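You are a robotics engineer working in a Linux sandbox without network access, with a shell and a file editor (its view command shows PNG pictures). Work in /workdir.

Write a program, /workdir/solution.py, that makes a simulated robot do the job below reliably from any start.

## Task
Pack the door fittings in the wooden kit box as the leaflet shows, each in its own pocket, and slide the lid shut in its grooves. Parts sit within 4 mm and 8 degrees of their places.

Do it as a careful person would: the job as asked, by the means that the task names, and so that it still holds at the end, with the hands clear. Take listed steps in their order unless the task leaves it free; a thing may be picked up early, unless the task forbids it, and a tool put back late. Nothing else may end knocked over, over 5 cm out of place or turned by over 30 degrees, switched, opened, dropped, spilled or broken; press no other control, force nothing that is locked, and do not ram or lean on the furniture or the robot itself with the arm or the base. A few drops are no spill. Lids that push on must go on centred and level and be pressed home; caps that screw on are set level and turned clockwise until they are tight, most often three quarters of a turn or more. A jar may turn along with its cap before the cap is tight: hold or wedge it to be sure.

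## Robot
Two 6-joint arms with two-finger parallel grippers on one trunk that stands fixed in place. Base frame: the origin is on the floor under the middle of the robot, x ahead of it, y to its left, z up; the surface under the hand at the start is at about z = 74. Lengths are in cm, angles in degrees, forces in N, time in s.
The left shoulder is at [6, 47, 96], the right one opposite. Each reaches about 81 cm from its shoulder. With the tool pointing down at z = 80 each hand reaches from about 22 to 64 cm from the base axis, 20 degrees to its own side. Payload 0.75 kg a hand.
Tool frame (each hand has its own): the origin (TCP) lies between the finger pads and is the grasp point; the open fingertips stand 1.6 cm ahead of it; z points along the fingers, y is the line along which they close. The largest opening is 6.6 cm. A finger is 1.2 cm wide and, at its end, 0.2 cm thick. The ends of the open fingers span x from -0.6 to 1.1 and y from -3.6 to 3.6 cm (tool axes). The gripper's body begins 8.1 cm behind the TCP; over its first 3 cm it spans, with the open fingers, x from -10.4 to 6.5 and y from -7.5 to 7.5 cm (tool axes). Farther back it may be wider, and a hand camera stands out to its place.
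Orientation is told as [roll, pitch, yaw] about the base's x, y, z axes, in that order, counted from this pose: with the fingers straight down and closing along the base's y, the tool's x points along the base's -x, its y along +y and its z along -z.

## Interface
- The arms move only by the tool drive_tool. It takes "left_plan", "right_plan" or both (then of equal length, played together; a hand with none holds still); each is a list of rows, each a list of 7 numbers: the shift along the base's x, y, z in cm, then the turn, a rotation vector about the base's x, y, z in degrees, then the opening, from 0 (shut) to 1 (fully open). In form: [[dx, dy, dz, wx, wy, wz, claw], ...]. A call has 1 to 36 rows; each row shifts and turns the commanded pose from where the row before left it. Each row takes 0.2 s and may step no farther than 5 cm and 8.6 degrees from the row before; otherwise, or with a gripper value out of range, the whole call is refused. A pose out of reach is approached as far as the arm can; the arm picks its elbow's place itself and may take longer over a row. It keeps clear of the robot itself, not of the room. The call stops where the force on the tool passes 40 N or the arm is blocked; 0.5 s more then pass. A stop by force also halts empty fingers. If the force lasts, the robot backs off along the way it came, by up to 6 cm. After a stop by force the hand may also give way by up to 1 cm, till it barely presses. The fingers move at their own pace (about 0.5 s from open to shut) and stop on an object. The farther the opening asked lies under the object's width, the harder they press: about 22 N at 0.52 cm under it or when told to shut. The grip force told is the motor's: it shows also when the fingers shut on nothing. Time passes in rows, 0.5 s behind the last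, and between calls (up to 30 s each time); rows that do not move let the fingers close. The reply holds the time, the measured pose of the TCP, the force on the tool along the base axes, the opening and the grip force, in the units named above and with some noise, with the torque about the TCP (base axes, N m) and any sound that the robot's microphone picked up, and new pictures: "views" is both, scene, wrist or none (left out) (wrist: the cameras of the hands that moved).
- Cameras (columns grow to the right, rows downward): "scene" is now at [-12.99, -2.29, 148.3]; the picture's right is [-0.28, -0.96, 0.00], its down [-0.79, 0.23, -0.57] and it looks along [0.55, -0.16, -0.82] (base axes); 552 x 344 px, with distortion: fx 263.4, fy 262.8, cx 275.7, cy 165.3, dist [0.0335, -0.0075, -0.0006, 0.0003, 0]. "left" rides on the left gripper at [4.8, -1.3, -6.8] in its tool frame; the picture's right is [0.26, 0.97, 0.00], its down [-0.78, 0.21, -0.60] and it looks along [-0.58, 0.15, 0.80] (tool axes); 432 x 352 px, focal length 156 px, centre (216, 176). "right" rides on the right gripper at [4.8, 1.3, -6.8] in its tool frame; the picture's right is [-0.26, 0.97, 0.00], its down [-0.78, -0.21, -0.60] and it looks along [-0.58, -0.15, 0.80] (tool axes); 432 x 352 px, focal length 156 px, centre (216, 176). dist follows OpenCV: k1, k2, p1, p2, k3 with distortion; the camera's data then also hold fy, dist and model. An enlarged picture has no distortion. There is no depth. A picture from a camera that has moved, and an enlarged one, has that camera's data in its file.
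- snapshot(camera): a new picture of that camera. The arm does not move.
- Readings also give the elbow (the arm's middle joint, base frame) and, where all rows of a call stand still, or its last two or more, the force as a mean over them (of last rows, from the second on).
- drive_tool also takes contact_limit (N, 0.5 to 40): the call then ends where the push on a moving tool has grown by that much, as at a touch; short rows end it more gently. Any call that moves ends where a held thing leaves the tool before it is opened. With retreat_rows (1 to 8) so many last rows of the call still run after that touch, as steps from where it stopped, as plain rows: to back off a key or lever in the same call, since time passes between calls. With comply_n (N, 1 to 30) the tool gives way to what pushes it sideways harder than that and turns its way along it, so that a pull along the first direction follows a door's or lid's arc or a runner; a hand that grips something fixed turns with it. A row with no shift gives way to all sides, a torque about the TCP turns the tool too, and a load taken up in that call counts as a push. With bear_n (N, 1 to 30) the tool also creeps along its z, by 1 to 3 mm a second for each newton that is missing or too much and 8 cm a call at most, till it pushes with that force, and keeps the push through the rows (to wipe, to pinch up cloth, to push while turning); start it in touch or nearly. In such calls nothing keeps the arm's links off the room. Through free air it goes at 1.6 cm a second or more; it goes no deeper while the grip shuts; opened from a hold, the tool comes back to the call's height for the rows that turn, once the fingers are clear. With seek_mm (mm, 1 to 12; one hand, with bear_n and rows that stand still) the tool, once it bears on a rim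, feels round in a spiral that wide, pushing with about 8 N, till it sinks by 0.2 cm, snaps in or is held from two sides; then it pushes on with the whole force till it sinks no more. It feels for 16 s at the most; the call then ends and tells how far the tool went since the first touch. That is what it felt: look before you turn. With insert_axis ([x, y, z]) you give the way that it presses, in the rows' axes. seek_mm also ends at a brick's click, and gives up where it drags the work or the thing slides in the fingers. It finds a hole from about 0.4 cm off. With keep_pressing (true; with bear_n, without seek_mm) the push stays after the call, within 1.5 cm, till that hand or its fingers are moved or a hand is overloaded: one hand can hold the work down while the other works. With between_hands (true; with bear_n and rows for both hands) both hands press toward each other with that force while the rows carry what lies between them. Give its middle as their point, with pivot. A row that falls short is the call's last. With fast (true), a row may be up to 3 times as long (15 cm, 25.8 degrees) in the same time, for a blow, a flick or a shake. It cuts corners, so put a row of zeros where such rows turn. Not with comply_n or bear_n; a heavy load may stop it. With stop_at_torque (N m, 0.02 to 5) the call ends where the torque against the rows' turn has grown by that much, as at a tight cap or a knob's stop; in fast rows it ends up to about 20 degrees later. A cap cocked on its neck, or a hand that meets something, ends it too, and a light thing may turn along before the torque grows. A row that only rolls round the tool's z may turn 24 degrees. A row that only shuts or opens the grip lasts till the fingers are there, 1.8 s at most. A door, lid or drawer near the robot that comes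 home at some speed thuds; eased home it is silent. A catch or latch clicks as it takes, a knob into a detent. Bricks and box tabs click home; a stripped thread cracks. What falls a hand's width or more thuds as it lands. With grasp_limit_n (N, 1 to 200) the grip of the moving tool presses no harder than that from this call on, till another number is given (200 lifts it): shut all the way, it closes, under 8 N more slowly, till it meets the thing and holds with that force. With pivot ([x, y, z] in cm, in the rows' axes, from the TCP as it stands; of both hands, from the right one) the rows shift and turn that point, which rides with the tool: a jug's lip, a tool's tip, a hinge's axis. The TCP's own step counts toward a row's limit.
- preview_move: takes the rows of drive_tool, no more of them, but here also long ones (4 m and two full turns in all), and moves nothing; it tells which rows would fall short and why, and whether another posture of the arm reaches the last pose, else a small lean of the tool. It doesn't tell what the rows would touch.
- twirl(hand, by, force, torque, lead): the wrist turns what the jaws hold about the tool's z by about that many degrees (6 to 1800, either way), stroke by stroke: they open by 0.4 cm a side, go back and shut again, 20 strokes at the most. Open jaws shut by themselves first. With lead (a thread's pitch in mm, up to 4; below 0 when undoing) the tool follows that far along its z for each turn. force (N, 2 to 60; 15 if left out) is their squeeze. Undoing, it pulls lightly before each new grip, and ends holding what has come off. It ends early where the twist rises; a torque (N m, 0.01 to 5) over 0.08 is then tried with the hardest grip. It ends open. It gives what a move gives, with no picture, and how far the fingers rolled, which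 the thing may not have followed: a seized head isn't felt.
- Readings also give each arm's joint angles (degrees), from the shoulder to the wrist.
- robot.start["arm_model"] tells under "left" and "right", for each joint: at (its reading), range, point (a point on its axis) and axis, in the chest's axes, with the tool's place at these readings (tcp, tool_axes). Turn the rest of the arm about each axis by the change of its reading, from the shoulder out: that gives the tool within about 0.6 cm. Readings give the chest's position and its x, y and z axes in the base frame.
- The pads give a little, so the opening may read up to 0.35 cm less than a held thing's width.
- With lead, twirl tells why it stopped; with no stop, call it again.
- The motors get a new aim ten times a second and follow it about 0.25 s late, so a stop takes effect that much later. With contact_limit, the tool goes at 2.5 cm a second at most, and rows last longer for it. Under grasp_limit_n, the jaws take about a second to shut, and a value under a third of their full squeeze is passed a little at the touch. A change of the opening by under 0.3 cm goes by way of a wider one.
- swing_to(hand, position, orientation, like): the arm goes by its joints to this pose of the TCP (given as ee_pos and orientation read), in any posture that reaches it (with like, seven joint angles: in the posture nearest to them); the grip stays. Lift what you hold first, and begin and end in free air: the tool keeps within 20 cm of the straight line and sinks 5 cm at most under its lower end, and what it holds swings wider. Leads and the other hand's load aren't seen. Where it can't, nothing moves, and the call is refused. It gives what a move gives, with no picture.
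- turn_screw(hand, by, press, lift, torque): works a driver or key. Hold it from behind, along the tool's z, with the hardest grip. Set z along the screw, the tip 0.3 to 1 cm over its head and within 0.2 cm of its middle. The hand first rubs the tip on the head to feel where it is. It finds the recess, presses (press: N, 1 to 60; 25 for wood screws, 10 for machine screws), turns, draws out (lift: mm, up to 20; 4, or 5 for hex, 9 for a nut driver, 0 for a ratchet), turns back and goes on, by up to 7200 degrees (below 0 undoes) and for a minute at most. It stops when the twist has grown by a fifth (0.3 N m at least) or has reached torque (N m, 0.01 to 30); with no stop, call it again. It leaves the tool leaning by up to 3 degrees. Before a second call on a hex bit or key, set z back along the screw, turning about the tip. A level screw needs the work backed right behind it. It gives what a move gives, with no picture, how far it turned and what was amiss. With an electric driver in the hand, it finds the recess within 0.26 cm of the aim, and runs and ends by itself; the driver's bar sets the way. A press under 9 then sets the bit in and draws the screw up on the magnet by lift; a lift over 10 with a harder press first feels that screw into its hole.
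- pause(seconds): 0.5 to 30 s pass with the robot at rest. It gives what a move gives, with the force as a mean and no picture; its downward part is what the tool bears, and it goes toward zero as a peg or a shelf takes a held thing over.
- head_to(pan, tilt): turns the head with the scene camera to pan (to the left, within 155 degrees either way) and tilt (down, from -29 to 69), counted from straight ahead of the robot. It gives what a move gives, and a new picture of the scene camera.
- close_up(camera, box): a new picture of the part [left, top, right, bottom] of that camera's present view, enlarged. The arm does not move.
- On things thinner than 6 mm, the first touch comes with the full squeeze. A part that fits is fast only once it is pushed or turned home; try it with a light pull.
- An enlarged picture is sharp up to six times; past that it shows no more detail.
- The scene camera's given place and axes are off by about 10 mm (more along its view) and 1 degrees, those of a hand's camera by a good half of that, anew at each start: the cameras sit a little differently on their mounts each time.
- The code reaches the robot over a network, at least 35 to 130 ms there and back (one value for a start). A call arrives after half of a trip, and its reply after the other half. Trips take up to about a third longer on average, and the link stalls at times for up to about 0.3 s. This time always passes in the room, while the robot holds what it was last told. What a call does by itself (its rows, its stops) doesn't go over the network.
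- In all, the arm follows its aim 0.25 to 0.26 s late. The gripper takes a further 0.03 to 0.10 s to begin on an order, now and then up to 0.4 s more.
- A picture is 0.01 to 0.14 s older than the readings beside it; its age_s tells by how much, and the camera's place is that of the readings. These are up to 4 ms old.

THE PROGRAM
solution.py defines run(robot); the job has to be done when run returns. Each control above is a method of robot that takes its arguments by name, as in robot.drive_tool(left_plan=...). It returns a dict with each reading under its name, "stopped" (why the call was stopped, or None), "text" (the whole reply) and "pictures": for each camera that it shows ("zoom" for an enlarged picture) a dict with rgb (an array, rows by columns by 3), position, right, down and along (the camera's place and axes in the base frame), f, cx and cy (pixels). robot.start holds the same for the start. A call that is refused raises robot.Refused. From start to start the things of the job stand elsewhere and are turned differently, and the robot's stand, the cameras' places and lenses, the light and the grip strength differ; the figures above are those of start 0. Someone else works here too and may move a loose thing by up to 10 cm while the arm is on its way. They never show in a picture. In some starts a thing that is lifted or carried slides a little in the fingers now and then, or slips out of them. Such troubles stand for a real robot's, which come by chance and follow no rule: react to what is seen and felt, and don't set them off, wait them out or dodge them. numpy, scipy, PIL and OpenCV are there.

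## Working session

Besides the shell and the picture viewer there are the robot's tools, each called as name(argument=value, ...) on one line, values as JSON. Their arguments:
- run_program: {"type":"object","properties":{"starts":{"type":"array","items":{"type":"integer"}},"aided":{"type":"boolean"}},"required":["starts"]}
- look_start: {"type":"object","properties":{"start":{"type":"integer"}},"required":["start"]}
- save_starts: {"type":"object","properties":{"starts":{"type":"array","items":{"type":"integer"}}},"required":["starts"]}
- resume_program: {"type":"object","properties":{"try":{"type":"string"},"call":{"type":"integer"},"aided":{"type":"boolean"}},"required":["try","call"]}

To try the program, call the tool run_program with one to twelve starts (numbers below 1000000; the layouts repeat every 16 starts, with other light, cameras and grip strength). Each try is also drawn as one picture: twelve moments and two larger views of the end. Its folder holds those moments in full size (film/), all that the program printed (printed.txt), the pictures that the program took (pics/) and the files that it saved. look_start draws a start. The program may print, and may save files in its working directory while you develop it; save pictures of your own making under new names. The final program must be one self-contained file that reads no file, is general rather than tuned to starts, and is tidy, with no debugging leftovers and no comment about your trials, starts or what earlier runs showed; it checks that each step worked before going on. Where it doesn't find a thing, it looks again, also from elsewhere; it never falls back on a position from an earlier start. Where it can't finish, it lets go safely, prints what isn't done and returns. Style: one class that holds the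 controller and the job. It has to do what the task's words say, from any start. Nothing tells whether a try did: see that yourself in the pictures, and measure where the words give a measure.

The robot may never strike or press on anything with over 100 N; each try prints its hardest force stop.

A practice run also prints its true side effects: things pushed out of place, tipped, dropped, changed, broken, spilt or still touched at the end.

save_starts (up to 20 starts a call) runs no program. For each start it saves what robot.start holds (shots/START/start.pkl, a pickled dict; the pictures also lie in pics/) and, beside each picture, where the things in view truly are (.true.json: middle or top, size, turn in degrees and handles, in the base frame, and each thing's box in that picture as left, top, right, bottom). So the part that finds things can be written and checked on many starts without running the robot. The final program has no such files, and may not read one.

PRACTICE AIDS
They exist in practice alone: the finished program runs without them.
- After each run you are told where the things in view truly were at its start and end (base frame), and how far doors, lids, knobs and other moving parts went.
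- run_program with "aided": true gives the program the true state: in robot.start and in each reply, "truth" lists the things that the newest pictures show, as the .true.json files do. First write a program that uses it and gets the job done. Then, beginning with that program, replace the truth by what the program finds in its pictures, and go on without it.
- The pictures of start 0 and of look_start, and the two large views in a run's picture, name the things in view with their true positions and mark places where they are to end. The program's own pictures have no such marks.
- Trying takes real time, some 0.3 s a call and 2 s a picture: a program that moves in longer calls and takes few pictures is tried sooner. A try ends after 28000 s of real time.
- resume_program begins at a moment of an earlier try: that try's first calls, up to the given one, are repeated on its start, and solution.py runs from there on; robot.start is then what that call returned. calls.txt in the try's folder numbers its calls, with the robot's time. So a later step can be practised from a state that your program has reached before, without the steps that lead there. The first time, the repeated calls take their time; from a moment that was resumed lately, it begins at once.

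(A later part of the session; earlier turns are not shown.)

```bash
cd /workdir; cat src/e_arm.py; cat tools/sum.py tools/ed.py tools/build.py; cat src/a_geometry.py | sed -n 1,127p
```

```text
# ---------------------------------------------------------------- arms

STILL = np.array([0.025, 0.05, 0.07, 0.1, 0.08, 0.15])


def spins(axis, angles):
    """Turns about one of the three axes, for an array of angles."""
    cos, sin = np.cos(np.radians(angles)), np.sin(np.radians(angles))
    i, j = (axis + 1) % 3, (axis + 2) % 3
    turns = np.zeros(np.shape(angles) + (3, 3))
    turns[..., axis, axis] = 1
    turns[..., i, i], turns[..., i, j], turns[..., j, i], turns[..., j, j] = cos, -sin, sin, cos
    return turns


class Arm:
    """The geometry of an arm, its state, and what has been learned of its errors.

    Its joints are the bearing, the rise of the upper arm, the bend of the elbow, and the roll,
    bend and roll of the wrist. The true joints are the read ones plus offsets. A joint moves only
    when its aim leads it by sag plus or minus play, which is how the friction shows.
    """
    TOOL = np.array([[0.0, 0, 1], [0, 1, 0], [-1, 0, 0]])
    DOWN = np.diag([-1.0, 1, -1])

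    def __init__(self, side, start):
        model = start['arm_model'][side]
        points = np.array(model['point'])
        self.side, self.sign = side, 1 if side == 'left' else -1
        self.shoulder = points[1] + start['chest position']
        self.upper, self.fore = norm(points[3] - points[1]), norm(points[5] - points[3])
        self.hand = norm(model['tcp'] - points[5])
        self.offsets = np.zeros(6)
        self.read(start)
        self.lowest_rise = self.joints[1] - (model['range'][1][1] - model['at'][1])
        self.aim, self.claw = self.joints + self.sag(self.joints), 1.0
        self.load, self.held, self.width = None, None, None
        self.told_mount = inv(self.pose) @ told_pose(start['pictures'][side])
        self.mount = self.told_mount

    def read(self, reply):
        axes = Rotation.from_euler('xyz', reply[self.side + '_orientation'], degrees=True).as_matrix()
        self.joints = self.inverse(frame(reply[self.side + '_ee_pos'], axes @ self.DOWN))
        self.opening, self.force = reply[self.side + '_opening'], np.array(reply[self.side + '_wrist_force'])

    @property
    def pose(self):
        return self.forward(self.joints + self.offsets)

    @property
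    def camera(self):
        return self.pose @ self.mount

    def skin(self, tool):
        """Points on the hand and on what it holds, with the tool at a pose."""
        load = [] if self.load is None else [carry(self.held, self.load.kind.shape.corners)]
        return carry(tool, np.vstack([hand_at(self.opening)] + load))

    def shapes(self):
        """Rough shapes and poses of the fingers, the hand and the forearm, to tell what they hide."""
        bearing, rise, elbow = (self.joints + self.offsets)[:3]
        fore = frame(carry(self.pose, -self.hand * UP), spins(2, bearing) @ spins(1, elbow - rise))
        return [(fingers_shape(self.opening), self.pose), (HAND_BULK, self.pose), (FOREARM_BULK, fore)]

    def forward(self, joints):
        bearing, rise, elbow, roll, bend, spin = np.moveaxis(joints, -1, 0)
        upper, fore = spins(2, bearing) @ spins(1, -rise), spins(2, bearing) @ spins(1, elbow - rise)
        hand = fore @ spins(0, roll) @ spins(1, bend) @ spins(0, spin)
        poses = np.tile(np.eye(4), np.shape(bearing) + (1, 1))
        poses[..., :3, :3] = hand @ self.TOOL
        poses[..., :3, 3] = (self.shoulder + self.upper * upper[..., 0] + self.fore * fore[..., 0]
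                             + self.hand * hand[..., 0])
        return poses

    def inverse(self, poses):
        """The joints for tool poses; a pose out of reach gives a straight elbow."""
        wrist = poses[..., :3, 3] - self.hand * poses[..., :3, 2] - self.shoulder
        bearing = np.degrees(np.arctan2(wrist[..., 1], wrist[..., 0]))
        elbow = np.arccos(np.clip((norm(wrist) ** 2 - self.upper ** 2 - self.fore ** 2)
                                  / (2 * self.upper * self.fore), -1, 1))
        rise = np.degrees(np.arctan2(wrist[..., 2], norm(wrist[..., :2]))
                          + np.arctan2(self.fore * np.sin(elbow), self.upper + self.fore * np.cos(elbow)))
        fore = spins(2, bearing) @ spins(1, np.degrees(elbow) - rise)
        hand = np.swapaxes(fore, -1, -2) @ poses[..., :3, :3] @ self.TOOL.T
        rest = np.degrees([elbow, np.arctan2(hand[..., 1, 0], -hand[..., 2, 0]),
                           np.arccos(np.clip(hand[..., 0, 0], -1, 1)),
                           np.arctan2(hand[..., 0, 1], hand[..., 0, 2])])
        return np.stack([bearing, rise, *rest], -1)

    def strain(self, poses):
        """Zero for poses well within reach, one at the border of what may be asked, more beyond."""
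        _, rise, elbow, roll, bend, spin = np.moveaxis(self.inverse(poses), -1, 0)
        return np.max([0 * rise, (45 - elbow) / 23, (elbow - 135) / 15, (self.lowest_rise + 7.3 - rise) / 6,
                       (np.abs(roll) - 50) / 50, (35 - bend) / 23, (bend - 108) / 12,
                       (np.abs(spin) - 140) / 25], axis=0)

    def raised(self, pose, height):
        """The pose lifted to at least a height, and drawn in as far as the reach asks."""
        pose = shifted(pose, UP * max(height - pose[2, 3], 0))
        wrist = pose[:3, 3] - self.hand * pose[:3, 2] - self.shoulder
        reach = np.sqrt((0.982 * (self.upper + self.fore)) ** 2 - wrist[2] ** 2)
        return shifted(pose, unit(wrist * [1, 1, 0]) * min(reach - norm(wrist[:2]), 0))

    @staticmethod
    def sag(joints):
        upper, fore = np.cos(np.radians([joints[1], joints[1] - joints[2]]))
        return np.array([0, 1.1 * upper + 0.45 * fore, -0.45 * fore, 0, 0, 0])

    @staticmethod
    def play(joints):
        return np.array([0.11, 0.85 + 0.35 * np.cos(np.radians(joints[1])), 0.42, 0.16, 0.18, 0.15])

    def reckon_aim(self, ways):
        """Infers the aim, which drifts, from where the free joints rest after being pushed the given ways."""
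        middle, play = self.joints + self.sag(self.joints), self.play(self.joints)
        self.aim = np.where(ways, middle + ways * play, np.clip(self.aim, middle - play, middle + play))


def tool_axes(yaw, lean=0.0):
    """The tool pointing down, turned by yaw; a lean above zero tips the hand towards its camera."""
    return rot((0, 0, yaw)) @ rot((0, -lean, 0)) @ Arm.DOWN


class Calibration:
    """Finds the joint offsets and camera mounts of both arms from their sights of things on the table."""
    PRIOR = np.array([1.2, 1.2, 1.2, 2.0, 2.0, 2.0, 0.6, 0.6, 0.6, 0.7, 0.7, 0.7])
    NOISE = np.array([0.03, 0.03, 0.04, 0.12, 0.12, 0.12])
    FINGER_NOISE = np.array([0.05, 0.04, 0.07, 0.35, 0.35, 0.15])

    def __init__(self, arms):
        self.arms = arms
        self.errors = np.zeros((len(arms), 12))
        self.marks, self.sights, self.mount_sights = [], [], []
        self.apply()

    def mark(self, pose):
        """Starts a landmark, a thing that stays where it is for a while."""
        self.marks.append([pose[0, 3], pose[1, 3], yaw_of(pose)])
        return len(self.marks) - 1

    def place(self, mark):
        x, y, yaw = self.marks[mark]
        return flat(x, y, TABLE_Z, yaw)

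    def add(self, arm, mark, fit):
        doubt = 4 * np.linalg.inv(fit.information + 1e-3 * np.eye(6))
        lever = np.eye(6)
        lever[:3, 3:] = np.radians(np.cross(np.eye(3), arm.pose[:3, 3] - fit.pose[:3, 3])).T
        doubt = lever @ doubt @ lever.T + np.diag(self.NOISE ** 2)
        self.sights.append((self.arms.index(arm), mark, arm.joints, inv(fit.pose) @ arm.camera,
                            np.linalg.inv(np.linalg.cholesky(doubt))))

    def add_fingers(self, arm, fit):
        self.mount_sights.append((arm, inv(fit.pose) @ arm.camera, np.diag(1 / self.FINGER_NOISE)))

    def misses(self, values):
        errors, marks = values[:self.errors.size].reshape(self.errors.shape), values[self.errors.size:].reshape(-1, 3)
        which, mark, joints, cameras, weights = (np.array(column) for column in zip(*self.sights))
        places = np.array([flat(x, y, TABLE_Z, yaw) for x, y, yaw in marks])
        misses = [(errors / self.PRIOR).ravel(), (marks - self.marks).ravel() / 20]
        for index, arm in enumerate(self.arms):
            mount, own = nudged(arm.told_mount, errors[index, 6:]), which == index
            misses += [weight @ gap(seen, mount) for other, seen, weight in self.mount_sights if other is arm]
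            if own.any():
                seen = places[mark[own]] @ cameras[own] @ inv(mount)
                reckoned = arm.forward(joints[own] + errors[index, :6])
                turn = Rotation.from_matrix(seen[:, :3, :3] @ reckoned[:, :3, :3].transpose(0, 2, 1))
                steps = np.c_[seen[:, :3, 3] - reckoned[:, :3, 3], np.degrees(turn.as_rotvec())]
                misses.append(np.einsum('nij,nj->ni', weights[own], steps).ravel())
        return np.concatenate(misses)

    def solve(self):
        start = np.r_[self.errors.ravel(), np.ravel(self.marks)]
        rough = least_squares(self.misses, start, loss='soft_l1', f_scale=2.5, max_nfev=15)
        self.errors = rough.x[:self.errors.size].reshape(self.errors.shape)
        self.marks = rough.x[self.errors.size:].reshape(-1, 3).tolist()
        self.apply()

    def apply(self):
        for arm, errors in zip(self.arms, self.errors):
            arm.offsets, arm.mount = errors[:6], nudged(arm.told_mount, errors[6:])
import sys,glob,re,collections
for d in sorted(sum((glob.glob(f'/workdir/runs/{a}*') for a in sys.argv[1:]),[])):
    L=open(d+'/out.txt').read().splitlines()
    sinks=[l for l in L if '  sink' in l]; miss=collections.Counter(l.split()[3] for l in sinks if l.split()[4]=='False')
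    print('==',d.split('/')[-1],L[-1],'DONE' if any('DONE' in l for l in L) else 'NOT DONE','grips',sum('  grip' in l for l in L),'landings missed',dict(miss))
    n=0
    for l in L:
        if re.search('TROUBLE|STOP|check_packing|Error|lid_spot|seated False',l):
            n+=1
            if n<14: print('  ',l[:170])
    if n>=14: print('   ...',n)
def sub(f,a,b,n=1):
    f='/workdir/'+f; s=open(f).read(); assert s.count(a)>=1,(f,a); open(f,'w').write(s.replace(a,b) if n==0 else s.replace(a,b,n))
def between(f,a,b,new):
    f='/workdir/'+f; s=open(f).read(); i=s.index(a); j=s.index(b,i) if b else len(s); open(f,'w').write(s[:i]+new+s[j:])
# build.py [extra dev file ...] -> solution.py
import sys,glob
parts=[open(f).read() for f in sorted(glob.glob('/workdir/src/[a-z]_*.py'))]+['\n\n'+open(f).read() for f in sys.argv[1:]]
s=''.join(parts); compile(s,'solution.py','exec'); open('/workdir/solution.py','w').write(s); print(s.count('\n'),'lines')
"""Packs the door fittings into the kit box as the leaflet shows and slides the lid shut.

Lengths are in cm and angles in degrees. Poses are 4 x 4 matrices.
"""
import contextlib
import copy

import cv2
import numpy as np
from scipy import ndimage
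from scipy.optimize import least_squares
from scipy.spatial import ConvexHull
from scipy.spatial.transform import Rotation

TABLE_Z = 74.0
UP = np.array([0.0, 0.0, 1.0])


# ---------------------------------------------------------------- geometry

def rot(vector):
    return Rotation.from_rotvec(np.radians(vector)).as_matrix()


def rotvec(matrix):
    return np.degrees(Rotation.from_matrix(matrix[:3, :3]).as_rotvec())


def frame(place=(0, 0, 0), axes=None):
    pose = np.eye(4)
    pose[:3, 3] = place
    if axes is not None:
        pose[:3, :3] = axes
    return pose


def flat(x, y, z, yaw):
    return frame((x, y, z), rot((0, 0, yaw)))


def inv(pose):
    return frame(-pose[:3, :3].T @ pose[:3, 3], pose[:3, :3].T)


def carry(pose, points):
    return np.asarray(points, float) @ pose[:3, :3].T + pose[:3, 3]


def shifted(pose, shift):
    return frame(pose[:3, 3] + shift, pose[:3, :3])


def nudged(pose, step):
    """The pose shifted by step[:3] and turned about its own origin by step[3:]."""
    return frame(pose[:3, 3] + step[:3], rot(step[3:]) @ pose[:3, :3])


def gap(goal, pose):
    """The step that nudges pose onto goal."""
    return np.r_[goal[:3, 3] - pose[:3, 3], rotvec(goal[:3, :3] @ pose[:3, :3].T)]


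def spread_about(pivot, pose, sizes):
    """Nudges of a pose, as columns, that come of shifts along and turns about the axes of a pivot."""
    shifts, turns = pivot[:3, :3] * sizes[:3], pivot[:3, :3] * sizes[3:]
    swings = np.cross(np.radians(turns.T), pose[:3, 3] - pivot[:3, 3]).T
    return np.block([[shifts, swings], [np.zeros((3, 3)), turns]])


def heading(vector):
    return np.degrees(np.arctan2(vector[1], vector[0]))


def yaw_of(pose):
    return heading(pose[:3, 0])


def angle_between(a, b):
    return np.degrees(np.arccos(np.clip(np.dot(a, b) / norm(a) / norm(b), -1, 1)))


def wrap(angle, period=360.0):
    return (angle + period / 2) % period - period / 2


def norm(vectors):
    return np.linalg.norm(vectors, axis=-1)


def unit(vectors):
    return vectors / np.maximum(norm(vectors), 1e-9)[..., None]


def circle(x, y, radius, corners=32, phase=0.0):
    turn = np.radians(phase) + np.arange(corners) * 2 * np.pi / corners
    return np.c_[x + radius * np.cos(turn), y + radius * np.sin(turn)]


def rectangle(x0, x1, y0, y1):
    return np.array([[x0, y0], [x1, y0], [x1, y1], [x0, y1]], float)


def prism(outline, z0, z1):
    return np.vstack([np.c_[outline, np.full(len(outline), z)] for z in (z0, z1)])


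def block(x0, x1, y0, y1, z0, z1):
    return prism(rectangle(x0, x1, y0, y1), z0, z1)


def bevelled(x0, x1, y0, y1, z0, z1, bevel):
    return np.vstack([block(x0 + x, x1 - x, y0 + y, y1 - y, z0 + z, z1 - z) for x, y, z in bevel * (1 - np.eye(3))])


def turned(profile, corners=24, phase=0.0):
    """Corners of a round piece about z, from pairs of (z, radius)."""
    return np.vstack([np.c_[circle(0, 0, r, corners, phase), np.full(corners, z)] for z, r in profile])


def dotted(segments, spacing):
    """Points spread along line segments, and the direction at each."""
    points, ways = [], []
    for a, b in segments:
        count = max(1, int(round(norm(b - a) / spacing)))
        points.append(a + np.outer((np.arange(count) + 0.5) / count, b - a))
        ways.append(np.tile(unit(b - a), (count, 1)))
    return np.vstack(points), np.vstack(ways)
```

```bash
cd /workdir; grep -n -A40 'CK 338' runs/026_start9/out.txt | cut -c1-260 | grep -v '    fit' | head -50; echo; grep -A60 'CK .* lid' runs/026_start7/out.txt | cut -c1-260 | grep -v '    fit' | head -30
```

```text
385:[338 636] CK 338 lid
387-[341 651]   settle miss(tool) [ 0.07 -0.    0.03] [ 0.15 -0.06 -0.33]
388-[342 652]   grip box at [35.61  3.7  74.  ] right cost 1.4 tilt 9 final True op 2.6->0.86 held-plan [ 0.06  0.   -0.    0.    0.05  0.  ]
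391-[348 665]   settle miss(tool) [-0.04  0.02  0.08] [-0.26 -0.09 -0.  ]
392-[349 666]   grip lid at [ 31.34 -33.03  74.  ] right cost 2.3 tilt 10 final True op 3.3->1.53 held-plan [ 0.02  0.    0.04  0.   -0.06  0.  ]
397-[351 672]   watch_lid nose [ 0.37 -0.22  0.66] rot [-0.93  4.25 -1.72] box [46.52 -1.63] -87.1 TRUE [ 0.06 -0.85  0.83] -1.0 4
400-[353 674]   watch_lid nose [ 0.11 -0.69  0.65] rot [-0.09 -0.13 -0.42] box [46.52 -1.63] -87.1 TRUE [-0.03 -0.74  0.73] -1.0 1
403-[355 676]   watch_lid nose [-0.3   0.75  0.23] rot [-0.4  -0.6   2.35] box [46.55 -1.58] -87.3 TRUE [0.29 0.86 0.33] 3.0 1
406-[357 678]   watch_lid nose [ 0.26 -0.63  0.19] rot [ 0.02 -0.8   0.11] box [46.56 -1.58] -87.3 TRUE [ 0.51 -0.65  0.23] 1.0 1
411-[359 679]   watch_lid nose [ 0.24 -0.62  0.19] rot [ 0.27 -0.38  0.36] box [46.55 -1.59] -87.3 TRUE [ 0.51 -0.65  0.23] 1.0 1
414-[361 681]   watch_lid nose [ 0.14 -0.68  0.61] rot [ 0.05 -0.69  0.31] box [46.57 -1.58] -87.3 TRUE [ 0.31 -0.64  0.73] 1.0 2
417-[363 683]   watch_lid nose [-0.94  0.75  0.86] rot [-0.19 -0.12  3.51] box [46.55 -1.57] -87.3 TRUE [-0.21  0.89  1.03] 4.0 1
420-[365 685]   watch_lid nose [-0.06 -0.75  0.88] rot [-0.07 -0.09 -0.05] box [46.56 -1.59] -87.3 TRUE [ 0.1  -0.73  1.03] 1.0 1
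425-[367 686]   watch_lid nose [-0.04 -0.77  0.9 ] rot [ 0.06 -0.46 -0.16] box [46.56 -1.58] -87.3 TRUE [ 0.1  -0.73  1.03] 1.0 1

[315 606] CK 315 lid
[319 622]   settle miss(tool) [ 0.15 -0.03 -0.17] [0.11 0.15 0.37]
[320 623]   grip box at [35.63  1.23 74.  ] right cost 3.3 tilt 9 final True op 2.6->0.89 held-plan [ 0.24  0.   -0.16  0.    0.42  0.  ]
[326 640]   settle miss(tool) [-0.15 -0.09 -0.05] [0.16 0.22 0.37]
[327 640]   grip lid at [ 30.01 -69.94  74.89] right cost 0.5 tilt 2 final True op 3.3->1.55 held-plan [-0.16  0.   -0.05  0.    0.06  0.  ]
[329 648]   watch_lid nose [-0.09 -1.13  0.88] rot [-0.15 -0.83 -0.08] box [46.4  -7.27] -86.0 TRUE [-0.05 -1.04  0.93] 0.0 1
[331 650]   watch_lid nose [ 0.04 -0.61  0.47] rot [-0.12 -0.35  0.24] box [46.4  -7.27] -85.9 TRUE [ 0.09 -0.55  0.53] 0.0 1
[333 652]   watch_lid nose [-0.11  1.97  0.7 ] rot [0.35 0.43 0.15] box [46.41 -7.26] -85.9 TRUE [-0.03  2.06  0.63] 0.0 0
[335 654]   watch_lid nose [-0.12  2.02  0.01] rot [-1.19  0.46  0.22] box [46.41 -7.26] -85.9 TRUE [-0.03  2.16  0.23] 0.0 1
[337 656]   watch_lid nose [-0.12  4.58 -0.05] rot [-1.04  0.55  0.18] box [46.4  -7.25] -86.0 TRUE [-0.04  4.77  0.13] 0.0 1
[339 659]   watch_lid nose [-0.08 11.13  0.  ] rot [ 0.   -0.    0.01] box [46.43 -7.25] -85.9 TRUE [-0.1  11.19  0.03] 0.0 0
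[341 662]   watch_lid nose [-0.1  17.84  0.  ] rot [ 0.   -0.    0.06] box [46.42 -7.26] -85.9 TRUE [-0.03 17.9   0.03] 0.0 0
[346 673]   watch_lid nose [-0.1  17.81  0.  ] rot [0.   0.   0.02] box [46.42 -7.28] -85.9 TRUE [-0.03 17.9   0.03] 0.0 0
[346 673] DONE
[346 673] END real 796 cpu 76
```

```bash
cd /workdir; grep -A100 'CK 338' runs/026_start9/out.txt | cut -c1-200 | grep -v '    fit' | tail -22; for s in 2 4 5; do echo == $s; grep -A100 'CK .* lid' runs/026_start$s/out.txt | cut -c1-200 | grep -v '    fit' | grep watch_lid; done; echo == 8;  grep -A200 'CK 441' runs/026_start8/out.txt | cut -c1-200 | grep -v '    fit' | head -30
```

```text
[341 651]   settle miss(tool) [ 0.07 -0.    0.03] [ 0.15 -0.06 -0.33]
[342 652]   grip box at [35.61  3.7  74.  ] right cost 1.4 tilt 9 final True op 2.6->0.86 held-plan [ 0.06  0.   -0.    0.    0.05  0.  ]
[348 665]   settle miss(tool) [-0.04  0.02  0.08] [-0.26 -0.09 -0.  ]
[349 666]   grip lid at [ 31.34 -33.03  74.  ] right cost 2.3 tilt 10 final True op 3.3->1.53 held-plan [ 0.02  0.    0.04  0.   -0.06  0.  ]
[351 672]   watch_lid nose [ 0.37 -0.22  0.66] rot [-0.93  4.25 -1.72] box [46.52 -1.63] -87.1 TRUE [ 0.06 -0.85  0.83] -1.0 4
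[353 674]   watch_lid nose [ 0.11 -0.69  0.65] rot [-0.09 -0.13 -0.42] box [46.52 -1.63] -87.1 TRUE [-0.03 -0.74  0.73] -1.0 1
[355 676]   watch_lid nose [-0.3   0.75  0.23] rot [-0.4  -0.6   2.35] box [46.55 -1.58] -87.3 TRUE [0.29 0.86 0.33] 3.0 1
[357 678]   watch_lid nose [ 0.26 -0.63  0.19] rot [ 0.02 -0.8   0.11] box [46.56 -1.58] -87.3 TRUE [ 0.51 -0.65  0.23] 1.0 1
[359 679]   watch_lid nose [ 0.24 -0.62  0.19] rot [ 0.27 -0.38  0.36] box [46.55 -1.59] -87.3 TRUE [ 0.51 -0.65  0.23] 1.0 1
[361 681]   watch_lid nose [ 0.14 -0.68  0.61] rot [ 0.05 -0.69  0.31] box [46.57 -1.58] -87.3 TRUE [ 0.31 -0.64  0.73] 1.0 2
[363 683]   watch_lid nose [-0.94  0.75  0.86] rot [-0.19 -0.12  3.51] box [46.55 -1.57] -87.3 TRUE [-0.21  0.89  1.03] 4.0 1
[365 685]   watch_lid nose [-0.06 -0.75  0.88] rot [-0.07 -0.09 -0.05] box [46.56 -1.59] -87.3 TRUE [ 0.1  -0.73  1.03] 1.0 1
[367 686]   watch_lid nose [-0.04 -0.77  0.9 ] rot [ 0.06 -0.46 -0.16] box [46.56 -1.58] -87.3 TRUE [ 0.1  -0.73  1.03] 1.0 1
[369 688]   watch_lid nose [-0.07 -0.79  1.04] rot [-0.34 -0.07 -0.17] box [46.56 -1.59] -87.3 TRUE [ 0.1  -0.73  1.23] 0.0 1
[371 690]   watch_lid nose [-0.33  1.52  1.46] rot [0.21 0.07 1.22] box [46.58 -1.57] -87.4 TRUE [0.03 1.68 1.53] 2.0 1
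[373 692]   watch_lid nose [-0.52  1.69  0.84] rot [-1.02  0.46  1.6 ] box [46.57 -1.58] -87.4 TRUE [-0.16  1.89  1.13] 2.0 1
[375 694]   watch_lid nose [-0.57  4.28  0.78] rot [-0.73  0.73  1.6 ] box [46.56 -1.57] -87.5 TRUE [-0.23  4.39  1.03] 2.0 1
[377 697]   watch_lid nose [-0.44 10.92  0.  ] rot [-0.   -0.    0.43] box [46.58 -1.59] -87.3 TRUE [-0.3  10.71  0.73] 3.0 3
[379 700]   watch_lid nose [-0.52 17.9   0.  ] rot [-0.    0.   -0.06] box [46.56 -1.61] -87.4 TRUE [-0.55 17.43  0.93] 2.0 3
[384 712]   watch_lid nose [-0.6  17.88  0.  ] rot [ 0.   -0.   -0.22] box [46.57 -1.61] -87.4 TRUE [-0.54 17.53  0.73] 2.0 3
[384 712] DONE
[384 712] END real 825 cpu 90
== 2
[730 1440]   watch_lid nose [ 0.09 -0.15  0.81] rot [ 0.04 -0.11 -0.19] box [46.36 -7.01] -88.1 TRUE [ 0.13 -0.92  0.83] 0.0 0
[732 1442]   watch_lid nose [0.38 0.06 0.67] rot [ 0.05  0.17 -1.84] box [46.37 -7.  ] -88.1 TRUE [ 0.13 -1.02  0.63] 0.0 0
[734 1444]   watch_lid nose [-0.32  0.45  0.31] rot [-0.15 -0.28  1.87] box [46.35 -6.99] -88.2 TRUE [-0.02  0.59  0.33] 2.0 0
[736 1446]   watch_lid nose [-0.06 -0.84  0.28] rot [-0.19 -0.4   0.33] box [46.36 -7.01] -88.1 TRUE [ 0.03 -0.91  0.33] 0.0 0
[738 1448]   watch_lid nose [-0.02 -0.92  0.34] rot [-0.23 -0.23  0.24] box [46.37 -6.99] -88.1 TRUE [ 0.03 -0.91  0.33] 0.0 0
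[740 1450]   watch_lid nose [-0.07 -0.17  0.89] rot [-0.03  0.13  0.17] box [46.36 -6.99] -88.2 TRUE [-0.06 -0.71  0.83] 0.0 1
[742 1452]   watch_lid nose [-0.05  1.2   1.12] rot [0.48 0.4  0.  ] box [46.35 -6.98] -88.2 TRUE [-0.09  1.29  1.03] 0.0 1
[744 1454]   watch_lid nose [-0.09  1.94  0.24] rot [-1.43  0.42 -0.24] box [46.36 -6.99] -88.1 TRUE [-0.17  2.1   0.43] 0.0 2
[746 1457]   watch_lid nose [-0.14  3.33  0.07] rot [-1.94 -0.24  2.81] box [46.74 -6.74] -89.6 TRUE [0.5  3.7  0.33] 4.0 1
[748 1459]   watch_lid nose [ 0.01 -0.22  0.41] rot [-0.25 -0.06 -0.45] box [46.73 -6.75] -89.6 TRUE [ 0.2  -0.4   0.43] 1.0 1
[750 1461]   watch_lid nose [ 0.01 -0.21  0.43] rot [-0.15  0.51 -0.15] box [46.73 -6.75] -89.6 TRUE [ 0.2  -0.4   0.43] 1.0 1
[752 1463]   watch_lid nose [-0.02 -0.35  0.68] rot [-0.31  0.11 -0.33] box [46.73 -6.75] -89.6 TRUE [ 0.2  -0.6   0.73] 1.0 0
[754 1465]   watch_lid nose [-0.1   1.17  0.78] rot [ 0.02 -0.3   0.93] box [46.76 -6.74] -89.7 TRUE [0.2  1.3  0.73] 1.0 1
[756 1467]   watch_lid nose [-0.01  1.82  0.08] rot [-1.16 -0.06 -0.09] box [46.74 -6.75] -89.7 TRUE [0.2  2.   0.23] 0.0 1
[758 1470]   watch_lid nose [-0.12  3.38  0.13] rot [-0.79 -0.11  2.96] box [47.09 -6.54] -91.0 TRUE [0.46 3.61 0.23] 3.0 1
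[760 1472]   watch_lid nose [-0.15 -0.5   0.25] rot [-0.21 -0.56  0.64] box [47.09 -6.54] -91.0 TRUE [ 0.03 -0.6   0.23] 1.0 1
[762 1474]   watch_lid nose [-0.14 -0.5   0.26] rot [-0.23 -0.24  0.79] box [47.09 -6.55] -91.0 TRUE [ 0.13 -0.6   0.23] 1.0 1
[764 1476]   watch_lid nose [-0.16 -0.61  0.63] rot [ 0.17 -0.14  0.62] box [47.1  -6.55] -91.0 TRUE [ 0.03 -0.6   0.63] 0.0 1
[766 1478]   watch_lid nose [0.11 1.33 0.82] rot [ 0.36  0.65 -1.29] box [47.09 -6.54] -91.1 TRUE [-0.01  1.5   0.73] -1.0 1
[768 1480]   watch_lid nose [0.07 1.76 0.06] rot [-1.22  0.26 -0.28] box [47.1  -6.54] -91.0 TRUE [0.08 2.   0.23] 0.0 1
[770 1482]   watch_lid nose [0.08 4.4  0.05] rot [-0.5   0.24 -0.17] box [47.1  -6.54] -91.0 TRUE [0.14 4.6  0.13] 0.0 0
[772 1485]   watch_lid nose [-0.05 10.94  0.  ] rot [ 0.   -0.    0.23] box [47.15 -6.55] -90.9 TRUE [ 0.03 11.1   0.03] 0.0 0
[774 1488]   watch_lid nose [-0.08 17.85  0.  ] rot [0.   0.   0.12] box [47.12 -6.55] -91.0 TRUE [ 0.01 17.9   0.13] 0.0 0
[779 1500]   watch_lid nose [-0.06 17.79  0.  ] rot [0.   0.   0.01] box [47.12 -6.58] -91.0 TRUE [ 0.01 17.9   0.03] 0.0 0
== 4
[371 730]   watch_lid nose [ 0.35 -1.14  0.63] rot [ 0.03 -0.59 -0.2 ] box [46.61 -7.51] -87.7 TRUE [ 0.33 -1.02  0.63] 0.0 0
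[373 732]   watch_lid nose [-0.07 -0.5   0.65] rot [0.12 0.14 0.24] box [46.6  -7.51] -87.8 TRUE [-0.05 -0.31  0.73] 0.0 0
[375 734]   watch_lid nose [-0.09  1.89  0.67] rot [ 0.31  0.12 -0.04] box [46.6 -7.5] -87.8 TRUE [-0.07  1.99  0.63] 0.0 0
[377 736]   watch_lid nose [-0.1   2.05 -0.02] rot [-1.09  0.1  -0.06] box [46.61 -7.49] -87.8 TRUE [-0.16  2.2   0.23] 0.0 1
[379 738]   watch_lid nose [-0.1   4.56 -0.02] rot [-0.82  0.24  0.34] box [46.63 -7.49] -87.8 TRUE [-0.07  4.69  0.13] 0.0 1
[381 741]   watch_lid nose [-0.07 11.2   0.  ] rot [ 0.   -0.    0.17] box [46.63 -7.49] -87.8 TRUE [-0.04 11.3   0.03] 0.0 0
[383 744]   watch_lid nose [-0.15 17.92  0.  ] rot [ 0.   -0.   -0.16] box [46.73 -7.42] -87.8 TRUE [-0.11 17.9   0.03] 0.0 0
[388 755]   watch_lid nose [-0.1  17.81  0.  ] rot [0.   0.   0.02] box [46.74 -7.44] -87.9 TRUE [-0.11 17.9   0.03] 0.0 0
== 5
[406 768]   watch_lid nose [ 0.31 -0.61  0.75] rot [ 0.24 -0.25 -0.79] box [46.75 -7.84] -88.8 TRUE [ 0.07 -0.8   0.73] -1.0 0
[408 770]   watch_lid nose [-0.01 -0.88  0.45] rot [-0.58 -0.22  0.49] box [46.75 -7.83] -88.8 TRUE [-0.03 -0.8   0.53] 0.0 0
[410 772]   watch_lid nose [0.03 1.75 0.78] rot [0.49 0.31 0.28] box [46.77 -7.82] -88.9 TRUE [0.01 1.9  0.73] 0.0 1
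[412 774]   watch_lid nose [-0.07  2.02  0.05] rot [-0.92  0.02  0.19] box [46.77 -7.82] -88.9 TRUE [-0.18  2.2   0.23] 0.0 1
[414 776]   watch_lid nose [-0.07  4.52 -0.  ] rot [-0.67  0.01  0.1 ] box [46.78 -7.81] -88.9 TRUE [-0.14  4.7   0.13] 0.0 1
[416 779]   watch_lid nose [-0.05 11.12 -0.  ] rot [0.   0.   0.01] box [46.79 -7.81] -88.9 TRUE [-0.12 11.3   0.13] 0.0 0
[418 782]   watch_lid nose [-0.19 17.87  0.  ] rot [ 0.   -0.    0.02] box [46.85 -7.76] -89.0 TRUE [-0.11 17.9   0.13] 0.0 0
[423 793]   watch_lid nose [-0.05 17.82  0.  ] rot [0.   0.   0.01] box [46.86 -7.77] -89.0 TRUE [-0.01 17.9   0.03] 0.0 0
== 8
[441 812] CK 441 lid
[444 826]   settle miss(tool) [-0.04  0.11  0.09] [-0.03 -0.2  -0.28]
[445 827]   grip box at [35.9  -2.83 74.  ] right cost 0.9 tilt 9 final True op 2.6->0.88 held-plan [-0.08  0.    0.04  0.   -0.03  0.  ]
[451 841]   settle miss(tool) [-0.01 -0.05 -0.05] [-0.08  0.05 -0.4 ]
[452 842]   grip lid at [ 32.92 -42.74  74.  ] right cost 0.9 tilt 10 final True op 3.3->1.54 held-plan [ 0.04  0.   -0.08  0.    0.1   0.  ]
[454 848]   watch_lid nose [0.7  0.21 0.62] rot [-0.02 -0.38 -1.79] box [46.52 -7.74] -87.6 TRUE [ 0.23 -0.82  0.63] -1.0 0
[456 850]   watch_lid nose [ 0.54 -1.28  0.55] rot [-0.02 -0.45 -1.48] box [46.51 -7.73] -87.6 TRUE [ 0.12 -1.22  0.63] -2.0 0
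[458 852]   watch_lid nose [-1.05  0.94  0.58] rot [-0.11 -0.2   4.38] box [46.51 -7.74] -87.6 TRUE [-0.5   1.11  0.63] 4.0 0
[460 854]   watch_lid nose [-0.17 -0.75  0.5 ] rot [-0.1  -0.13  0.43] box [46.52 -7.73] -87.6 TRUE [-0.26 -0.7   0.53] 0.0 1
[462 856]   watch_lid nose [-0.18 -0.75  0.46] rot [-0.21 -1.01  0.33] box [46.51 -7.73] -87.6 TRUE [-0.26 -0.7   0.53] 0.0 1
[464 858]   watch_lid nose [-0.1  -0.14  0.86] rot [ 0.15 -0.06 -0.04] box [46.52 -7.73] -87.6 TRUE [-0.27 -0.8   0.93] 0.0 1
[466 860]   watch_lid nose [-0.23  0.95  1.18] rot [0.48 0.49 0.48] box [46.51 -7.74] -87.6 TRUE [-0.3   1.    1.13] 0.0 1
[468 862]   watch_lid nose [-0.14 -0.72  0.95] rot [-0.19  0.05  0.34] box [46.52 -7.73] -87.6 TRUE [-0.16 -0.71  1.03] 0.0 1
[470 863]   watch_lid nose [-0.1  -0.2   0.94] rot [-0.22  0.3   0.22] box [46.52 -7.73] -87.6 TRUE [-0.16 -0.71  1.03] 0.0 1
[472 865]   watch_lid nose [ 0.38 -0.01  1.08] rot [-0.16  0.23 -1.53] box [46.52 -7.73] -87.6 TRUE [-0.07 -0.91  1.23] -1.0 0
[474 867]   watch_lid nose [-0.36  0.54  1.48] rot [0.65 0.2  1.31] box [46.52 -7.72] -87.6 TRUE [-0.32  0.6   1.43] 1.0 1
[476 869]   watch_lid nose [ 0.29 -0.1   1.24] rot [-0.33  0.18 -1.53] box [46.52 -7.73] -87.6 TRUE [-0.17 -0.81  1.33] 0.0 0
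[478 870]   watch_lid nose [ 0.31 -0.11  1.22] rot [-0.43  0.09 -1.57] box [46.52 -7.73] -87.6 TRUE [-0.17 -0.81  1.33] 0.0 0
[480 872]   watch_lid nose [ 0.37 -0.14  1.46] rot [ 0.07  0.12 -1.55] box [46.52 -7.74] -87.6 TRUE [-0.07 -1.01  1.53] -1.0 1
[482 874]   watch_lid nose [-0.72  0.41  1.8 ] rot [ 0.43 -0.04  2.61] box [46.51 -7.73] -87.6 TRUE [-0.52  0.51  1.73] 2.0 1
[484 876]   watch_lid nose [ 0.28 -0.19  1.53] rot [-0.11  0.2  -1.46] box [46.52 -7.73] -87.6 TRUE [-0.26 -0.7   1.63] 0.0 1
[486 878]   watch_lid nose [-0.15 -0.71  1.62] rot [ 0.34 -0.77  0.45] box [46.51 -7.73] -87.6 TRUE [-0.26 -0.7   1.63] 0.0 1
[488 879]   watch_lid nose [ 0.21 -0.26  1.71] rot [-0.09  0.1  -1.51] box [46.51 -7.73] -87.6 TRUE [-0.26 -0.7   1.73] 0.0 0
[490 882]   watch_lid nose [-0.54  1.05  2.12] rot [0.44 0.36 2.25] box [46.52 -7.73] -87.6 TRUE [-0.3   1.2   2.03] 2.0 1
[492 884]   watch_lid nose [-0.04 -0.75  1.85] rot [-0.2   0.01  0.45] box [46.51 -7.73] -87.6 TRUE [-0.06 -0.71  1.93] 0.0 0
[492 884] TROUBLE the lid does not find its grooves in ['persist', 'close_lid', 'close_lid', 'thread_lid']
[494 887]   lid_spot [ 33.5 -42. ] -90 inland 8.2 room 2.3
[498 896]   set_down [ 33.5 -42.   74. ] -90
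[505 903]   search box lacking 0
[505 903]   search lid lacking 0
```

```bash
cd /workdir; cat tools/fitv.py; grep -A40 'CK 441' runs/026_start8/out.txt | grep '    fit' | head -20; sed -n 95,223p src/d_vision.py
```

```text
# usage: fitv.py cols scale run:tag ...   draws fits
exec(open('/workdir/tools/dev.py').read())
KINDS=[BOX,LID,RACK,SCREW,GUIDE,DISC,STOP,WAX,SPACER]
def shp(n): return KINDS[n].shape if isinstance(n,int) else HAND_BULK if n==-1 else FOREARM_BULK if n==-2 else PLATFORM if n==-3 else fingers_shape(n)
def loadfit(spec):
    r,t=spec.split(':'); f=sorted(glob.glob(f'/workdir/runs/{r}/dbg/{t}*.pkl'))[0]
    views,n,guess,spread,others,pose=pickle.load(open(f,'rb'))
    return [View(p,T) for p,T in views],shp(n),guess,spread,[(shp(a),b) for a,b in others],pose
if __name__=='__main__':
    ims=[]
    for spec in sys.argv[3:]:
        raw=spec.endswith('!'); spec=spec.rstrip('!')
        V,sh,guess,spread,others,pose=loadfit(spec)
        ims.append(draw(V[-1],[] if raw else [(sh,pose,others)],float(sys.argv[2]),gain=float(os.environ.get('G',1.8))))
    mont(ims,int(sys.argv[1]))
[443 822]     fit 443_439_box 0.86 400 [ 0.04  0.07  0.15 -0.08 -0.08  0.09]
[449 834]     fit 449_440_box 0.86 407 [ 0.09  0.12  0.09 -0.09  0.07  0.54]
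[450 838]     fit 450_441_lid 0.97 196 [-0.02  0.04 -0.01  0.21  0.29 -0.09]
[453 848]     fit 453_442_lid 0.76 112 [ 0.02 -0.04 -0.12 -0.1  -0.03 -0.14]
[453 848]     fit 453_443_lid 0.79 110 [ 0.02 -0.26 -0.17  0.18  0.1  -0.31]
[454 848]     fit 454_444_lid 0.59 187 [ 1.08 -0.16  0.    0.28  0.02 -1.35]
[454 848]     fit 454_445_box 0.92 504 [ 0.03 -0.04  0.   -0.   -0.   -0.  ]
[456 850]     fit 456_446_lid 0.93 140 [-0.04 -0.12 -0.01 -0.02 -0.01 -1.18]
[456 850]     fit 456_447_box 0.93 546 [-0.01  0.    0.   -0.   -0.   -0.01]
[458 852]     fit 458_448_lid 0.69 230 [-0.11 -0.17 -0.01 -0.08 -0.01  0.48]
[458 852]     fit 458_449_box 0.91 418 [ 0. -0.  0.  0. -0.  0.]
[460 854]     fit 460_450_lid 0.54 110 [-0.05 -0.14 -0.   -0.06  0.01 -0.26]
[460 854]     fit 460_451_box 0.92 490 [ 0.01  0.01  0.   -0.   -0.    0.01]
[461 856]     fit 461_452_lid 0.81 115 [-0.   -0.01 -0.03 -0.81  0.08  0.  ]
[461 856]     fit 461_453_lid 0.82 116 [-0.02  0.   -0.07 -1.01  0.26 -0.04]
[462 856]     fit 462_454_lid 0.61 134 [-0.02 -0.11 -0.01 -0.05  0.   -0.25]
[462 856]     fit 462_455_box 0.92 503 [-0.01 -0.    0.    0.   -0.   -0.  ]
[464 858]     fit 464_456_lid 0.46 146 [ 0.69 -0.12 -0.01  0.07  0.02 -0.39]
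[464 858]     fit 464_457_box 0.93 493 [ 0.01 -0.    0.   -0.   -0.    0.  ]
[466 860]     fit 466_458_lid 0.71 234 [-0.07 -0.17 -0.01  0.2  -0.35 -0.43]
        self.index = keep[good]
        self.points, self.across, self.contrast = shape.points[self.index], across[good], contrast[good]

    def motion(self, pose):
        """The pixels of the points, and how they move with each of the six parts of a nudge."""
        pixels = self.view.project(carry(pose, self.points))
        moved = [self.view.project(carry(nudged(pose, 0.01 * step), self.points)) for step in np.eye(6)]
        return pixels, (np.stack(moved, -1) - pixels[..., None]) / 0.01

    def agreement(self, change):
        """How well changes of the two channels, one row for each point, match the contrast expected."""
        if self.shiny:
            return np.abs(change[..., 0]) / 0.25
        way = unit(self.contrast)[:, None]
        along = (change * way).sum(-1)
        aside = np.abs(change[..., 0] * way[..., 1] - change[..., 1] * way[..., 0])
        return (along - 0.4 * aside) / np.minimum(norm(self.contrast), 0.6)[:, None]

    def scores(self, pose, steps, slopes):
        """How well each of many nudges of the pose lays the points on edges of the picture."""
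        pixels, motion = self.motion(pose)
        seen = self.view.sample(pixels[:, None] + (motion @ steps.T).transpose(0, 2, 1), slopes)
        change = seen[..., :2] * self.across[:, None, :1] + seen[..., 2:] * self.across[:, None, 1:]
        return np.clip(self.agreement(change), -0.2, 0.7).sum(0)

    def search(self, pixels, reach):
        """For each point, the way across to the best edge within reach pixels, and its strength."""
        offsets = np.arange(-2 * np.ceil(reach) - 3, 2 * np.ceil(reach) + 4) / 2
        line = pixels[:, None] + offsets[:, None] * self.across[:, None]
        side = 0.8 * self.across[:, None, ::-1] * [1, -1]
        profile = (self.view.sample(line) + self.view.sample(line + side) + self.view.sample(line - side)) / 3
        change = (profile[:, 4:] - profile[:, :-4]) / (profile[..., 0].max(1) + 6)[:, None, None]
        match = self.agreement(change)
        if self.shiny:
            match -= 1.5 * np.median(match)
        before, middle, after = match[:, :-2], match[:, 1:-1], match[:, 2:]
        offsets = offsets[3:-3]
        merit = np.sqrt(np.clip(middle, 0, 1)) * np.exp(-0.6 * (offsets / reach) ** 2)
        merit[(middle < before) | (middle < after)] = 0
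        each, best = np.arange(len(pixels)), merit.argmax(1)
        before, middle, after = before[each, best], middle[each, best], after[each, best]
        fine = np.clip(0.25 * (after - before) / np.maximum(2 * middle - before - after, 1e-6), -0.25, 0.25)
        return offsets[best] + fine, np.where(merit[each, best] > 0, np.clip(middle, 0, 1), 0)


class Fit:
    """The pose of a shape that best lays its edges on those in the views.

    spread holds the standard deviations of the guess, as a nudge, or a matrix whose columns are
    independent nudges. Afterwards share is the part of the expected edge points that were found,
    and information the inverse covariance that the pictures alone give.
    """

    def __init__(self, views, shape, guess, spread, others=(), start=None, sweep=True):
        self.views, self.shape, self.others, self.guess = views, shape, others, guess
        self.spread = np.diag(spread) if np.ndim(spread) == 1 else spread
        self.pose = guess if start is None else start
        self.share, self.found, self.information = 0.0, 0, np.zeros((6, 6))
        if sweep:
            self.sweep()
        self.refine()

    def outlines(self, most):
        outlines = [Outline(view, self.shape, self.pose, self.others, most) for view in self.views]
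        return [outline for outline in outlines if len(outline.points) > 3]

    def sweep(self):
        """Draws poses about the guess, in rounds that narrow, and keeps the best."""
        random = np.random.default_rng(0)
        centres, width = np.zeros((1, 6)), 1.2
        outlines = self.outlines(220)
        if not outlines:
            return
        motions = [outline.motion(self.pose)[1] @ self.spread for outline in outlines]
        travel = [np.sqrt((motion ** 2).sum((1, 2)).mean()) for motion in motions]
        stiffness = sum(np.einsum('nij,nik->jk', m, m) / len(m) / t ** 2 for m, t in zip(motions, travel))
        strengths, ways = np.linalg.eigh(stiffness / len(motions))
        for _ in range(7):
            sizes = np.minimum(width / np.sqrt(np.maximum(strengths / strengths[-1], 1e-6)), 1.1)
            draws = centres[np.arange(1200) % len(centres)] + (random.normal(size=(1200, 6)) * sizes) @ ways.T
            draws[:len(centres)] = centres
            blurs = [np.clip(0.25 * width * t, 1.0, 6.0) for t in travel]
            merit = sum(o.scores(self.pose, draws @ self.spread.T, o.view.slopes(blur))
                        for o, blur in zip(outlines, blurs))
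            merit -= 0.002 * sum(len(o.points) for o in outlines) * (draws ** 2).sum(1)
            centres = draws[np.argsort(-merit)[:10]]
            if width * max(travel) < 2.5:
                break
            width *= 0.45
        self.pose = nudged(self.pose, self.spread @ centres[0])

    def refine(self):
        prior = np.linalg.inv(self.spread @ self.spread.T + 1e-10 * np.eye(6))
        for round_, reach in enumerate((6, 4, 4, 3, 3, 2, 2)):
            if round_ % 3 == 0:
                outlines = self.outlines(900)
            if not outlines:
                self.share, self.found = 0.0, 0
                return
            rows, offsets, strengths = [], [], []
            for outline in outlines:
                pixels, motion = outline.motion(self.pose)
                offset, strength = outline.search(pixels, reach)
                rows.append(np.einsum('ni,nij->nj', outline.across, motion))
                offsets.append(offset)
                strengths.append(strength)
            rows, offsets, strengths = np.vstack(rows), np.concatenate(offsets), np.concatenate(strengths)
            trust = np.clip((strengths - 0.12) / 0.3, 0, 1)
            step = np.zeros(6)
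            for _ in range(4):
                miss = offsets - rows @ step
                weights = trust / (1 + (miss / (0.3 * reach)) ** 2) ** 2
                self.information = (rows.T * weights) @ rows
                step = np.linalg.solve(self.information + prior,
                                       (rows.T * weights) @ offsets + prior @ gap(self.guess, self.pose))
            self.pose = nudged(self.pose, step)
        found = (np.abs(miss) < 1.2) & (strengths > 0.2)
        self.found, self.share = int(found.sum()), found.mean()

    def redness(self, piece):
        """Above zero if the views are red where a piece of the shape should show, and below zero if they are not."""
        points, total = carry(self.pose, 0.6 * piece.corners + 0.4 * piece.middle), 0.0
        for view in self.views:
            origin, pixels = view.pose[:3, 3], view.project(points)
            _, look = cast([(self.shape, self.pose)] + list(self.others), origin, unit(points - origin))
            red, green, blue = view.sample(pixels[None], view.rgb)[0].T
            shown = view.inside(pixels) & (look[:, 1] > look[:, 0])
            total += np.mean(shown * ((red + blue - 2 * green) / (red + green + blue + 10) - 0.1))
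        return total
```

```bash
cd /workdir; python3 tools/fitv.py 2 1.6 026_start8:454_444 026_start8:454_444! 026_start8:460_450 026_start8:453_442
```

```text
(no output)
```

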